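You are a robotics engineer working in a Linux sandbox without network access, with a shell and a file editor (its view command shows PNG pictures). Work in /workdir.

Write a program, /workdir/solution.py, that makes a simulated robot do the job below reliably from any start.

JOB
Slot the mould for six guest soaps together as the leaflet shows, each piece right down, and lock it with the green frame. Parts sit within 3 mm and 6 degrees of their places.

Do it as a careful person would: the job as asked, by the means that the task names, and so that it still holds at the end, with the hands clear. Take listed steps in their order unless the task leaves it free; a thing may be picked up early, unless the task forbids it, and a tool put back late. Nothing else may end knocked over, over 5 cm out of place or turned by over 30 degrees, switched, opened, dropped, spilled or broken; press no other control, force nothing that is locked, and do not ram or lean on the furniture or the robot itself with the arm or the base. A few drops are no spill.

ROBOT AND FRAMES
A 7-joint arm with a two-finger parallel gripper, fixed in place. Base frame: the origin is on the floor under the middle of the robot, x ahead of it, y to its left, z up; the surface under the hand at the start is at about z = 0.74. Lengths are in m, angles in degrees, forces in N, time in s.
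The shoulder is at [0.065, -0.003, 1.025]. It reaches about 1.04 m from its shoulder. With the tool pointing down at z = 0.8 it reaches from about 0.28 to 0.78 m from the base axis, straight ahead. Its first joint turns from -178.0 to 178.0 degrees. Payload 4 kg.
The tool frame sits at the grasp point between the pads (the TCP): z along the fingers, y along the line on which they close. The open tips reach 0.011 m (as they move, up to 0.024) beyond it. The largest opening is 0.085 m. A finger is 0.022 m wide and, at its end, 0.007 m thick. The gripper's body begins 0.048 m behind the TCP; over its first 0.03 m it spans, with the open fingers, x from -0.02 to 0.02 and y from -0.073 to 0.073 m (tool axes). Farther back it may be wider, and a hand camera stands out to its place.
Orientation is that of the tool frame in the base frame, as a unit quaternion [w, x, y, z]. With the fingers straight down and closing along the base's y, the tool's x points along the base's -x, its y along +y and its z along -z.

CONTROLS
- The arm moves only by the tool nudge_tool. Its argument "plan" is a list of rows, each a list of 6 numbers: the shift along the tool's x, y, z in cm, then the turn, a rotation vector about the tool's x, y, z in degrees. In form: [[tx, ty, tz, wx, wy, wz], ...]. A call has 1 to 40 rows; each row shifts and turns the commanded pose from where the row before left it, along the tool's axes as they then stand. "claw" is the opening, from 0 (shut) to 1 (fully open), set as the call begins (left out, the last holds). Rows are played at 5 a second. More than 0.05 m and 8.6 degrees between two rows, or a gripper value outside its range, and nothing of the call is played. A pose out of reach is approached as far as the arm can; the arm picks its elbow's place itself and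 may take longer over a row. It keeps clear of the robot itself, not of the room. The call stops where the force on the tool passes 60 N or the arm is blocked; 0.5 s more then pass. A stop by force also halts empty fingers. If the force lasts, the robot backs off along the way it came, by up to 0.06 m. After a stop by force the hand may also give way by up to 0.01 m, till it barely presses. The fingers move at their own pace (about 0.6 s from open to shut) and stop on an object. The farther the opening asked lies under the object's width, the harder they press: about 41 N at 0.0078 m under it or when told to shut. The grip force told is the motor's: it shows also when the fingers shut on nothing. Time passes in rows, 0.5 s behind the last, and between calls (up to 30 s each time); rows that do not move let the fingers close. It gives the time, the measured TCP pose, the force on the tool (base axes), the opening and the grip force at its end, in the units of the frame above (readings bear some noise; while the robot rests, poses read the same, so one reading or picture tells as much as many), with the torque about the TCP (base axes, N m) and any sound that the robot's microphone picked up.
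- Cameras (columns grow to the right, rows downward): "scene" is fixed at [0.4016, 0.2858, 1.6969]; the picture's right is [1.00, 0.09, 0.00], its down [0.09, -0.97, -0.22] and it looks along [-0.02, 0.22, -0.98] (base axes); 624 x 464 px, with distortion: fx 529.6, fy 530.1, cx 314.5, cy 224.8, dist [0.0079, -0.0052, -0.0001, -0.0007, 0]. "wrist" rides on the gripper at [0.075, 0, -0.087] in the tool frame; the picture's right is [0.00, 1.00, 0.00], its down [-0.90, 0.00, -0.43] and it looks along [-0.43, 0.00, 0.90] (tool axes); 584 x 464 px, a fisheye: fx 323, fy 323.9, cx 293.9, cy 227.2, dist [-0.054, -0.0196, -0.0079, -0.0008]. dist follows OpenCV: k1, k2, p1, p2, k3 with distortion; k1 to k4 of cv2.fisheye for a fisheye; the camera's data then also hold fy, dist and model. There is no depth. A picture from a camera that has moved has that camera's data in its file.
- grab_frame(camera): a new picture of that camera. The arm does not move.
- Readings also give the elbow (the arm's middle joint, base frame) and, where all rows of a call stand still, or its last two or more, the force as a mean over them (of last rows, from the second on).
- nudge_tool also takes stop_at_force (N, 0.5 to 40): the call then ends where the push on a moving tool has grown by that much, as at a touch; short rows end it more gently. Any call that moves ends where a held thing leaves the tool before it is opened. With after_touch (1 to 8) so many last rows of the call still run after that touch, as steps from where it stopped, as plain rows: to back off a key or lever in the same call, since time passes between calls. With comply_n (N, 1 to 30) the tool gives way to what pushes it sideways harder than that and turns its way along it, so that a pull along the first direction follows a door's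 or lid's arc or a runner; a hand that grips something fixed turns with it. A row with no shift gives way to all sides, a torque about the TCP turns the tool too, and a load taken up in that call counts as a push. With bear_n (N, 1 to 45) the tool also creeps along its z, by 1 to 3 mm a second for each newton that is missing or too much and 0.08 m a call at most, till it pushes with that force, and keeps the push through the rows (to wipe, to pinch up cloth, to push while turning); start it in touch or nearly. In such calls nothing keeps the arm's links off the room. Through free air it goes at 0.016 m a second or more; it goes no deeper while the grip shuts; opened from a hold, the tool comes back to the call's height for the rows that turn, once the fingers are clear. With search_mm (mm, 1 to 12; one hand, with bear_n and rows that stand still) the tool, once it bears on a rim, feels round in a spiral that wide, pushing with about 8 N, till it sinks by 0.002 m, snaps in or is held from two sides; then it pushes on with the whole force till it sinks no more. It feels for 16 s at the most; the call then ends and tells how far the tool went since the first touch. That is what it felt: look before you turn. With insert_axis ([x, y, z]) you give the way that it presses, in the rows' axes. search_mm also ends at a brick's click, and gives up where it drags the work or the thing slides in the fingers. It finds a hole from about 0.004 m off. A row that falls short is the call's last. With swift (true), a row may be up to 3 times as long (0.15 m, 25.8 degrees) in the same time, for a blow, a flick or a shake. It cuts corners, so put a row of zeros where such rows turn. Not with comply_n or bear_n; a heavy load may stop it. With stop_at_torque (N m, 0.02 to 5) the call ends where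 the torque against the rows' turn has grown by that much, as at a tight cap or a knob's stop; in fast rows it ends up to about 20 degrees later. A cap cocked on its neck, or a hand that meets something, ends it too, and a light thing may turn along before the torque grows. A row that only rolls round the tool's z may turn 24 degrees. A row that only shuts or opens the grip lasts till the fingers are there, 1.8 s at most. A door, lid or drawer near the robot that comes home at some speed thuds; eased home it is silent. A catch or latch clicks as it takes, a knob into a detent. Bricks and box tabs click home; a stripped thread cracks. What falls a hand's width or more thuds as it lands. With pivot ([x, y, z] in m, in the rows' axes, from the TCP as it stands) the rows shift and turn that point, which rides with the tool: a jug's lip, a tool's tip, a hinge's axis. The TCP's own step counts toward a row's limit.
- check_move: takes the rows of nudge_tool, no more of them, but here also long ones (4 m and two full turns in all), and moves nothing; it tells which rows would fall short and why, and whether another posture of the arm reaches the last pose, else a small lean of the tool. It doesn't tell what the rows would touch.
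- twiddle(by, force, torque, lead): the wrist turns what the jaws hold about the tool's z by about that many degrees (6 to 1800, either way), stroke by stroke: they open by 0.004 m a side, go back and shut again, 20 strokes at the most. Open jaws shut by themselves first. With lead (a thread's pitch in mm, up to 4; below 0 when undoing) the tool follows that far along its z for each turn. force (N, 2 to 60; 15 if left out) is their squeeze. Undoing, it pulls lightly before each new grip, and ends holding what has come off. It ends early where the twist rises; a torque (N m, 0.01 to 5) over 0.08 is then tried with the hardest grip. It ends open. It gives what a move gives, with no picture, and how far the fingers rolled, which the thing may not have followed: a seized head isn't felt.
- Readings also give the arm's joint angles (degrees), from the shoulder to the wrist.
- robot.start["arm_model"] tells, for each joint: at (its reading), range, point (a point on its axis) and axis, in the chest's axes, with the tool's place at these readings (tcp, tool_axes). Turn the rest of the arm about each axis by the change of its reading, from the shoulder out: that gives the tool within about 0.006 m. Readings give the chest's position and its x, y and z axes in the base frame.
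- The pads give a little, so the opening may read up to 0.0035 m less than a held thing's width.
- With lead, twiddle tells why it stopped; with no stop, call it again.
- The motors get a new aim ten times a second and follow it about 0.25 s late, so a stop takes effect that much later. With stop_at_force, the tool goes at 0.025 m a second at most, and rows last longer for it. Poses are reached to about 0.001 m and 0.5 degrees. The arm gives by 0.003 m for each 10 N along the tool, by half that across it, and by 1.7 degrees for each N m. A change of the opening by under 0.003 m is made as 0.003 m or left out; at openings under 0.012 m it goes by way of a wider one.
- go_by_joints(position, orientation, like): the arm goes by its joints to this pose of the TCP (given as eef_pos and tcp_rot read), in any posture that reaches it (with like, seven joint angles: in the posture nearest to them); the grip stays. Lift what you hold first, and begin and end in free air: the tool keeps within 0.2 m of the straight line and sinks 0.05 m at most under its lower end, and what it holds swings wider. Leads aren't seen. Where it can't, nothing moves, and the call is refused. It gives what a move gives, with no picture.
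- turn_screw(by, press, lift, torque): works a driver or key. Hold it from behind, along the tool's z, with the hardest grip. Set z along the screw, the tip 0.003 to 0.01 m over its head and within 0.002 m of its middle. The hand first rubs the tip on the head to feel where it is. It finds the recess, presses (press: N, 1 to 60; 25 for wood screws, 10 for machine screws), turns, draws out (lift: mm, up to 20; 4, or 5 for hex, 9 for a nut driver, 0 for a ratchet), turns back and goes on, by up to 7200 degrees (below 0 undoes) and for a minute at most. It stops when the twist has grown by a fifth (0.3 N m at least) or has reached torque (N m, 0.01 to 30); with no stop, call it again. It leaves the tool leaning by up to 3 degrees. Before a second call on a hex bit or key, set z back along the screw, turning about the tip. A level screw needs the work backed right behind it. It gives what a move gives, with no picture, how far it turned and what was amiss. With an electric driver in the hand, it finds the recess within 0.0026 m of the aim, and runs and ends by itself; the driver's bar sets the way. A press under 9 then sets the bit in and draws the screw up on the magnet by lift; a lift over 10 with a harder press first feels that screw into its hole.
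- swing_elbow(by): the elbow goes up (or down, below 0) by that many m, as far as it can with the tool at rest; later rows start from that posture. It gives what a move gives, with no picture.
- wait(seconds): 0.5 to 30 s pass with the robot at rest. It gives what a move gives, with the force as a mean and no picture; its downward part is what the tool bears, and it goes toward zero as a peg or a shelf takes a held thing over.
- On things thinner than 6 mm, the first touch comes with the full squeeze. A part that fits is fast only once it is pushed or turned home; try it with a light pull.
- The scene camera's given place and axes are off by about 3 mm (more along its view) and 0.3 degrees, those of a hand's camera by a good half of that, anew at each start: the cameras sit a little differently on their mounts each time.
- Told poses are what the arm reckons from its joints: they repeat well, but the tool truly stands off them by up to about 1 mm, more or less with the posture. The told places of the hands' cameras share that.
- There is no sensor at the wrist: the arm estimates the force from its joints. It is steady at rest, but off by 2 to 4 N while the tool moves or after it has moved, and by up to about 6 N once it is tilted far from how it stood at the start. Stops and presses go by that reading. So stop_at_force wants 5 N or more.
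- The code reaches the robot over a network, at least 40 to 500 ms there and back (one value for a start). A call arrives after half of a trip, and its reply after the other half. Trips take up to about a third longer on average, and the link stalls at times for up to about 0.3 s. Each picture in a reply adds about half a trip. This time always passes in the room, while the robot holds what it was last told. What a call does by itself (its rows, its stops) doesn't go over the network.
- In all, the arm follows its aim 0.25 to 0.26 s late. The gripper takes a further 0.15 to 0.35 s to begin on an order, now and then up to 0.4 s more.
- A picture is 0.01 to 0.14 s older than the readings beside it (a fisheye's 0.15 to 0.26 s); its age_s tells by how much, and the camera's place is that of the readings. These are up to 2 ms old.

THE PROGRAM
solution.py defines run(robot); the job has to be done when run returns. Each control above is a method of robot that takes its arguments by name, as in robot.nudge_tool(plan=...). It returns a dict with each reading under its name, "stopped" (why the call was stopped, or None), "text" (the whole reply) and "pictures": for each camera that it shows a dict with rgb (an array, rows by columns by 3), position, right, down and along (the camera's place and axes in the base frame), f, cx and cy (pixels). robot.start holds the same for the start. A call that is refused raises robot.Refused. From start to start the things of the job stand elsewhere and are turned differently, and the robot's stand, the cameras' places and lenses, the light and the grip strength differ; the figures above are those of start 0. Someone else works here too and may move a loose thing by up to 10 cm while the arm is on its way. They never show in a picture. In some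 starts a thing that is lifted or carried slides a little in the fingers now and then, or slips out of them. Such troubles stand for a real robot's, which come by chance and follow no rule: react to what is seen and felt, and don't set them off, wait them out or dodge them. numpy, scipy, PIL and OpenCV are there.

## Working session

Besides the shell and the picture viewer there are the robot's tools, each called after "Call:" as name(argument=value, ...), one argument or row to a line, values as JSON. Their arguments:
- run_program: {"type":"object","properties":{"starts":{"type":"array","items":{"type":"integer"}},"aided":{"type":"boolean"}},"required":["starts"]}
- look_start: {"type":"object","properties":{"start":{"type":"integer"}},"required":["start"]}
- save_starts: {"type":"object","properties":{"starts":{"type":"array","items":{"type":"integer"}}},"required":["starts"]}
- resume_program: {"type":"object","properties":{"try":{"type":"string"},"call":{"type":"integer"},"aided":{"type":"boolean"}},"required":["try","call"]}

Start 0 reads:
clock: 0.0
eef_pos: [0.2975, 0.4177, 0.9857]
tcp_rot: [0.0, -0.001, 1.0, 0.0]
wrist_force: [0.0, 0.0, 0.0]
wrist_torque: [0.0, 0.0, 0.0]
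width: 0.085
grip_force: 0.0
joint angles: [60.1, 26.1, -0.1, 83.9, 0.0, 70.0, 119.8]
elbow: [0.1568, 0.1582, 1.403]
chest position: [0.0001, -0.0001, 1.0248]
chest axes: [[1.0, 0.0004, 0.0], [-0.0004, 1.0, 0.0], [0.0, 0.0, 1.0]]
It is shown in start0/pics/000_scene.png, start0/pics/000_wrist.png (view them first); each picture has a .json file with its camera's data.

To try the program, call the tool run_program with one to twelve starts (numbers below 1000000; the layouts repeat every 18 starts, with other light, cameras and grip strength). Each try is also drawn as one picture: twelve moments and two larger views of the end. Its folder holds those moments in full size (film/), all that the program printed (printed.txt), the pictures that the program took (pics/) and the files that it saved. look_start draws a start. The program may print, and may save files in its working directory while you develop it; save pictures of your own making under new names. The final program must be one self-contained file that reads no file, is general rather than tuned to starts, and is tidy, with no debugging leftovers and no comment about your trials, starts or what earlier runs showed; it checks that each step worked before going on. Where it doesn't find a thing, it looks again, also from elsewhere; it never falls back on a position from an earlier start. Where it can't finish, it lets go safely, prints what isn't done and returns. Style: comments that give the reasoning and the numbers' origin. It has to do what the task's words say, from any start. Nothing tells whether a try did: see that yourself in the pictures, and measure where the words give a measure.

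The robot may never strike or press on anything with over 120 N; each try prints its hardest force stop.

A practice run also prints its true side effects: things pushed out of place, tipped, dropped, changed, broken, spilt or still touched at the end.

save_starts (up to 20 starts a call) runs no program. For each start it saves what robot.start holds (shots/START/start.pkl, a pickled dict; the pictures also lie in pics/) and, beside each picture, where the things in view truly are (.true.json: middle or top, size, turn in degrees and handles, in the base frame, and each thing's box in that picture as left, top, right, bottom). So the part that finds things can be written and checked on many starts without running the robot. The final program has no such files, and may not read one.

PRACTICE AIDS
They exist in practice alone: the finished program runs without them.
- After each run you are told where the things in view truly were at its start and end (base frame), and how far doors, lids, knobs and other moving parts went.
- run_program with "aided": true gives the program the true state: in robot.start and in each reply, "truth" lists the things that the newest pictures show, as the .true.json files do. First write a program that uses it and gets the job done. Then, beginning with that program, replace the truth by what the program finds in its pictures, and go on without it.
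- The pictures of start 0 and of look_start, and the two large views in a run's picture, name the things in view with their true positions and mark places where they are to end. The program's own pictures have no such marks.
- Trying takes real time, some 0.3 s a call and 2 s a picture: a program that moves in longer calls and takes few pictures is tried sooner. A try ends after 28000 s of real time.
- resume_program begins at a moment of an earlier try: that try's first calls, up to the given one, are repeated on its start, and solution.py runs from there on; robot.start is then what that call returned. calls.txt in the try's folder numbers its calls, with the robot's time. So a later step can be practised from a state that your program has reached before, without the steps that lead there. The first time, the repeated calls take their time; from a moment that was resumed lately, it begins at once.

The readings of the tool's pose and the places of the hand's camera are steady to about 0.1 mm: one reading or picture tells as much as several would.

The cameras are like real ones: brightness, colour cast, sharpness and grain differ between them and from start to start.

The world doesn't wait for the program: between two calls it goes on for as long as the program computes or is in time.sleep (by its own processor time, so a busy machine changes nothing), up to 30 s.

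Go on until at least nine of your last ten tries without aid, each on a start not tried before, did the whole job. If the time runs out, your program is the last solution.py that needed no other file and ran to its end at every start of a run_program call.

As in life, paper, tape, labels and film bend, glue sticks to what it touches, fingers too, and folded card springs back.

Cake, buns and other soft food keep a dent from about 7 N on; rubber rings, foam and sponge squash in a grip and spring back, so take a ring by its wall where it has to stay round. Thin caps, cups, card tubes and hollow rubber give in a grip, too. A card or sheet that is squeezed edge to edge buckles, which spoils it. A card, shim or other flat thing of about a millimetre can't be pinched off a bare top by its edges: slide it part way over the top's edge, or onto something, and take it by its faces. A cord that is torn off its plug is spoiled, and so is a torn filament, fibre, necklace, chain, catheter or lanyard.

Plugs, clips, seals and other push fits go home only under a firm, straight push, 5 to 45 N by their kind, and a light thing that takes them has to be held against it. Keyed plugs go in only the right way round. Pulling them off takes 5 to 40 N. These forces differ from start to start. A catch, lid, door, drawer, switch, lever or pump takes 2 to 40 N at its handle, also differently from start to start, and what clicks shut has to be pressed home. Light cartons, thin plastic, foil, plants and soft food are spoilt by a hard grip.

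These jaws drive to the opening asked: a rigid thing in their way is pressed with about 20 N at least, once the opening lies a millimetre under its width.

```bash
cd /workdir; ls -laR . | head -50; cat start0/pics/*.json
```

```text
.:
total 16
drwxr-xr-x  4 agent agent 4096 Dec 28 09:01 .
drwxr-xr-x 22 root  root  4096 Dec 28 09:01 ..
drwxr-xr-x  2 agent agent 4096 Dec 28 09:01 pics
drwxr-xr-x  3 agent agent 4096 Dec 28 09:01 start0

./pics:
total 8
drwxr-xr-x 2 agent agent 4096 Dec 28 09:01 .
drwxr-xr-x 4 agent agent 4096 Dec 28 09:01 ..

./start0:
total 12
drwxr-xr-x 3 agent agent 4096 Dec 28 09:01 .
drwxr-xr-x 4 agent agent 4096 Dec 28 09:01 ..
drwxr-xr-x 2 agent agent 4096 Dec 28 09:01 pics

./start0/pics:
total 832
drwxr-xr-x 2 agent agent   4096 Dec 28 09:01 .
drwxr-xr-x 3 agent agent   4096 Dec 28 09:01 ..
-rw-r--r-- 1 agent agent    275 Jan  1  1970 000_scene.json
-rw-r--r-- 1 agent agent 436604 Jan  1  1970 000_scene.png
-rw-r--r-- 1 agent agent    272 Jan  1  1970 000_wrist.json
-rw-r--r-- 1 agent agent 395901 Jan  1  1970 000_wrist.png
{"position": [0.4016, 0.2858, 1.6969], "right": [0.9961, 0.0878, 0.0], "down": [0.0857, -0.9724, -0.217], "along": [-0.0191, 0.2162, -0.9762], "f": 529.6, "cx": 314.5, "cy": 224.8, "fy": 530.1, "dist": [0.0079, -0.0052, -0.0001, -0.0007, 0], "model": "radial", "age_s": 0.03}{"position": [0.2216, 0.4182, 1.0729], "right": [-0.0007, 1.0, -0.0001], "down": [0.903, 0.0007, 0.4296], "along": [0.4296, 0.0002, -0.903], "f": 323.0, "cx": 293.9, "cy": 227.2, "fy": 323.9, "dist": [-0.054, -0.0196, -0.0079, -0.0008], "model": "fisheye", "age_s": 0.169}
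```

View /workdir/start0/pics/000_scene.png

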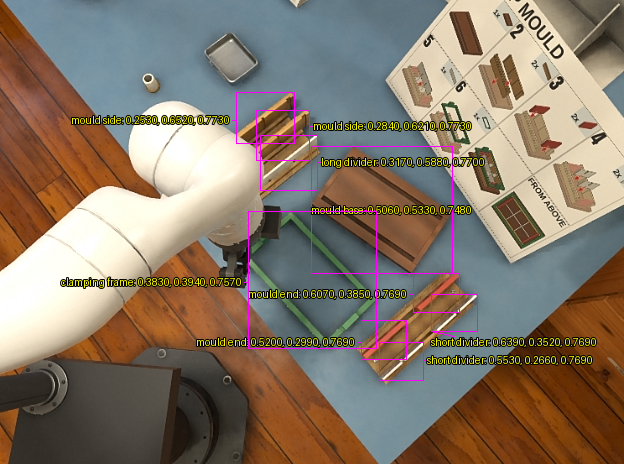

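View /workdir/start0/pics/000_wrist.png

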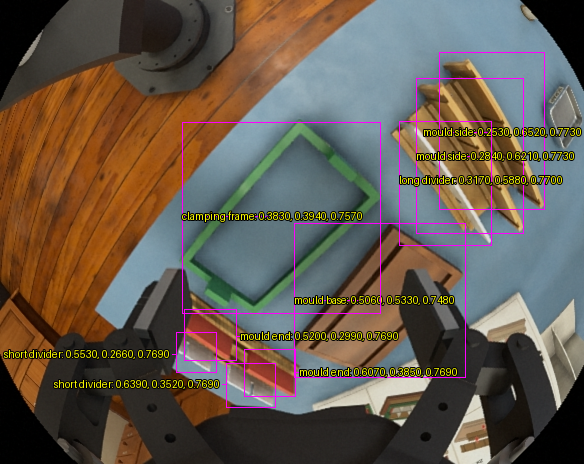

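Call:
save_starts(
  starts=[0,1,2,3,4,5,6,7,8,9,10,11,12,13,14,15,16,17],
)

```text
shots/0: start.pkl, pics/000_scene.true.json, pics/000_wrist.true.json
shots/1: start.pkl, pics/000_scene.true.json, pics/000_wrist.true.json
shots/2: start.pkl, pics/000_scene.true.json, pics/000_wrist.true.json
shots/3: start.pkl, pics/000_scene.true.json, pics/000_wrist.true.json
shots/4: start.pkl, pics/000_scene.true.json, pics/000_wrist.true.json
shots/5: start.pkl, pics/000_scene.true.json, pics/000_wrist.true.json
shots/6: start.pkl, pics/000_scene.true.json, pics/000_wrist.true.json
shots/7: start.pkl, pics/000_scene.true.json, pics/000_wrist.true.json
shots/8: start.pkl, pics/000_scene.true.json, pics/000_wrist.true.json
shots/9: start.pkl, pics/000_scene.true.json, pics/000_wrist.true.json
shots/10: start.pkl, pics/000_scene.true.json, pics/000_wrist.true.json
shots/11: start.pkl, pics/000_scene.true.json, pics/000_wrist.true.json
shots/12: start.pkl, pics/000_scene.true.json, pics/000_wrist.true.json
shots/13: start.pkl, pics/000_scene.true.json, pics/000_wrist.true.json
shots/14: start.pkl, pics/000_scene.true.json, pics/000_wrist.true.json
shots/15: start.pkl, pics/000_scene.true.json, pics/000_wrist.true.json
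shots/16: start.pkl, pics/000_scene.true.json, pics/000_wrist.true.json
shots/17: start.pkl, pics/000_scene.true.json, pics/000_wrist.true.json
```

```bash
cd /workdir; ls -R . | head -60; nproc; free -g; python3 -c "import cv2,scipy,numpy;print(cv2.__version__,scipy.__version__,numpy.__version__)"; python3 --version; pip list 2>/dev/null
```

```text
.:
pics
shots
start0

./pics:

./shots:
0
1
10
11
12
13
14
15
16
17
2
3
4
5
6
7
8
9

./shots/0:
pics
start.pkl

./shots/0/pics:
000_scene.json
000_scene.png
000_scene.true.json
000_wrist.json
000_wrist.png
000_wrist.true.json

./shots/1:
pics
start.pkl

./shots/1/pics:
000_scene.json
000_scene.png
000_scene.true.json
000_wrist.json
000_wrist.png
000_wrist.true.json

./shots/10:
pics
start.pkl

./shots/10/pics:
000_scene.json
000_scene.png
000_scene.true.json
000_wrist.json
2
               total        used        free      shared  buff/cache   available
Mem:               3           0           3           0           0           3
Swap:              0           0           0
4.12.0 1.16.1 2.3.5
Python 3.13.15
```

```bash
cd /workdir; cat shots/0/pics/000_scene.true.json; echo; python3 -c "
import pickle
d=pickle.load(open('shots/0/start.pkl','rb'))
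for k,v in d.items():
    if k=='pictures':
        for c,p in v.items(): print(c,{a:(b if a!='rgb' else b.shape) for a,b in p.items()})
    else: print(k,v)
"
python3 -c "
import cv2,numpy as np
im=cv2.imread('shots/0/pics/000_scene.png')
cv2.imwrite('pics/a.png',cv2.resize(im,None,fx=2.5,fy=2.5,interpolation=cv2.INTER_CUBIC))
ims=[cv2.imread(f'shots/{i}/pics/000_scene.png') for i in range(18)]
cv2.imwrite('pics/m0.png',np.vstack([np.hstack(ims[r*3:r*3+3]) for r in range(3)]))
cv2.imwrite('pics/m1.png',np.vstack([np.hstack(ims[9+r*3:9+r*3+3]) for r in range(3)]))
"; python3 -c "import matplotlib; print(matplotlib.__version__)"; which gcc g++
```

```text
{"time_s": 0.0, "things": [{"name": "mould base", "centre": [0.506, 0.533, 0.748], "size": [0.22, 0.136, 0.016], "yaw": -31.0, "tilt": 0, "foot_top_z": [0.74, 0.756], "box": [311, 146, 452, 273]}, {"name": "mould side", "centre": [0.253, 0.652, 0.773], "size": [0.2, 0.013, 0.055], "yaw": -135.0, "tilt": 0, "foot_top_z": [0.746, 0.801], "box": [236, 92, 294, 143]}, {"name": "mould side", "centre": [0.284, 0.621, 0.773], "size": [0.2, 0.013, 0.055], "yaw": -135.0, "tilt": 0, "foot_top_z": [0.746, 0.801], "box": [256, 110, 309, 160]}, {"name": "mould end", "centre": [0.52, 0.299, 0.769], "size": [0.008, 0.09, 0.047], "yaw": -45.0, "tilt": 0, "foot_top_z": [0.746, 0.793], "box": [361, 320, 406, 359]}, {"name": "mould end", "centre": [0.607, 0.385, 0.769], "size": [0.008, 0.09, 0.047], "yaw": -45.0, "tilt": 0, "foot_top_z": [0.746, 0.793], "box": [413, 273, 459, 312]}, {"name": "short divider", "centre": [0.553, 0.266, 0.769], "size": [0.004, 0.09, 0.047], "yaw": -45.0, "tilt": 0, "foot_top_z": [0.746, 0.793], "box": [379, 342, 423, 380]}, {"name": "short divider", "centre": [0.639, 0.352, 0.769], "size": [0.004, 0.09, 0.047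], "yaw": -45.0, "tilt": 0, "foot_top_z": [0.746, 0.793], "box": [431, 294, 477, 331]}, {"name": "long divider", "centre": [0.317, 0.588, 0.77], "size": [0.169, 0.004, 0.047], "yaw": 45.0, "tilt": 0, "foot_top_z": [0.746, 0.793], "box": [260, 135, 317, 190]}, {"name": "clamping frame", "centre": [0.383, 0.394, 0.757], "size": [0.222, 0.122, 0.034], "yaw": -42.0, "tilt": 0, "foot_top_z": [0.74, 0.774], "box": [248, 211, 376, 348]}]}
stopped None
text clock: 0.0
eef_pos: [0.2975, 0.4177, 0.9857]
tcp_rot: [0.0, -0.001, 1.0, 0.0]
wrist_force: [0.0, 0.0, 0.0]
wrist_torque: [0.0, 0.0, 0.0]
width: 0.085
grip_force: 0.0
joint angles: [60.1, 26.1, -0.1, 83.9, 0.0, 70.0, 119.8]
elbow: [0.1568, 0.1582, 1.403]
chest position: [0.0001, -0.0001, 1.0248]
chest axes: [[1.0, 0.0004, 0.0], [-0.0004, 1.0, 0.0], [0.0, 0.0, 1.0]]
clock 0.0
eef_pos [0.2975, 0.4177, 0.9857]
tcp_rot [0.0, -0.001, 1.0, 0.0]
wrist_force [0.0, 0.0, 0.0]
wrist_torque [0.0, 0.0, 0.0]
width 0.085
grip_force 0.0
joint angles [60.1, 26.1, -0.1, 83.9, 0.0, 70.0, 119.8]
elbow [0.1568, 0.1582, 1.403]
chest position [0.0001, -0.0001, 1.0248]
chest axes [[1.0, 0.0004, 0.0], [-0.0004, 1.0, 0.0], [0.0, 0.0, 1.0]]
scene {'position': array([0.4016, 0.2858, 1.6969]), 'right': array([0.9961, 0.0878, 0.    ]), 'down': array([ 0.0857, -0.9724, -0.217 ]), 'along': array([-0.0191,  0.2162, -0.9762]), 'f': 529.6, 'cx': 314.5, 'cy': 224.8, 'fy': 530.1, 'dist': array([ 0.0079, -0.0052, -0.0001, -0.0007,  0.    ]), 'model': 'radial', 'age_s': 0.03, 'rgb': (464, 624, 3)}
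wrist {'position': array([0.2216, 0.4182, 1.0729]), 'right': array([-7.e-04,  1.e+00, -1.e-04]), 'down': array([9.030e-01, 7.000e-04, 4.296e-01]), 'along': array([ 4.296e-01,  2.000e-04, -9.030e-01]), 'f': 323.0, 'cx': 293.9, 'cy': 227.2, 'fy': 323.9, 'dist': array([-0.054 , -0.0196, -0.0079, -0.0008]), 'model': 'fisheye', 'age_s': 0.169, 'rgb': (464, 584, 3)}
arm_model {'at': [60.13, 26.09, -0.06, 83.9, 0.02, 70.0, 119.84], 'range': [[-175.0, 175.0], [-126.0, 126.0], [-175.0, 175.0], [2.0, 145.0], [-175.0, 175.0], [-117.0, 117.0], [-175.0, 175.0]], 'point': [[0.06, 0.0, -0.1284], [0.0647, -0.0027, 0.0], [0.1163, 0.0744, 0.1889], [0.1568, 0.1578, 0.3779], [0.2486, 0.3309, 0.3067], [0.2979, 0.4174, 0.2704], [0.2978, 0.4175, 0.103]], 'axis': [[0.0, 0.0, 1.0], [-0.8672, 0.498, 0.0], [-0.219, -0.3813, -0.8981], [-0.8677, 0.4971, 0.0005], [-0.4671, -0.8155, 0.3418], [-0.8677, 0.497, 0.0002], [0.0001, -0.0002, 1.0]], 'slides': [False, False, False, False, False, False, False], 'tcp': [0.2978, 0.4175, -0.0391], 'tool_axes': [[-1.0, -0.0006, 0.0001], [-0.0006, 1.0, 0.0002], [-0.0001, 0.0002, -1.0]]}Traceback (most recent call last):
  File "<string>", line 1, in <module>
    import matplotlib; print(matplotlib.__version__)
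    ^^^^^^^^^^^^^^^^^
ModuleNotFoundError: No module named 'matplotlib'
which: no gcc in (/usr/local/sbin:/usr/local/bin:/usr/sbin:/usr/bin:/sbin:/bin)
which: no g++ in (/usr/local/sbin:/usr/local/bin:/usr/sbin:/usr/bin:/sbin:/bin)
```

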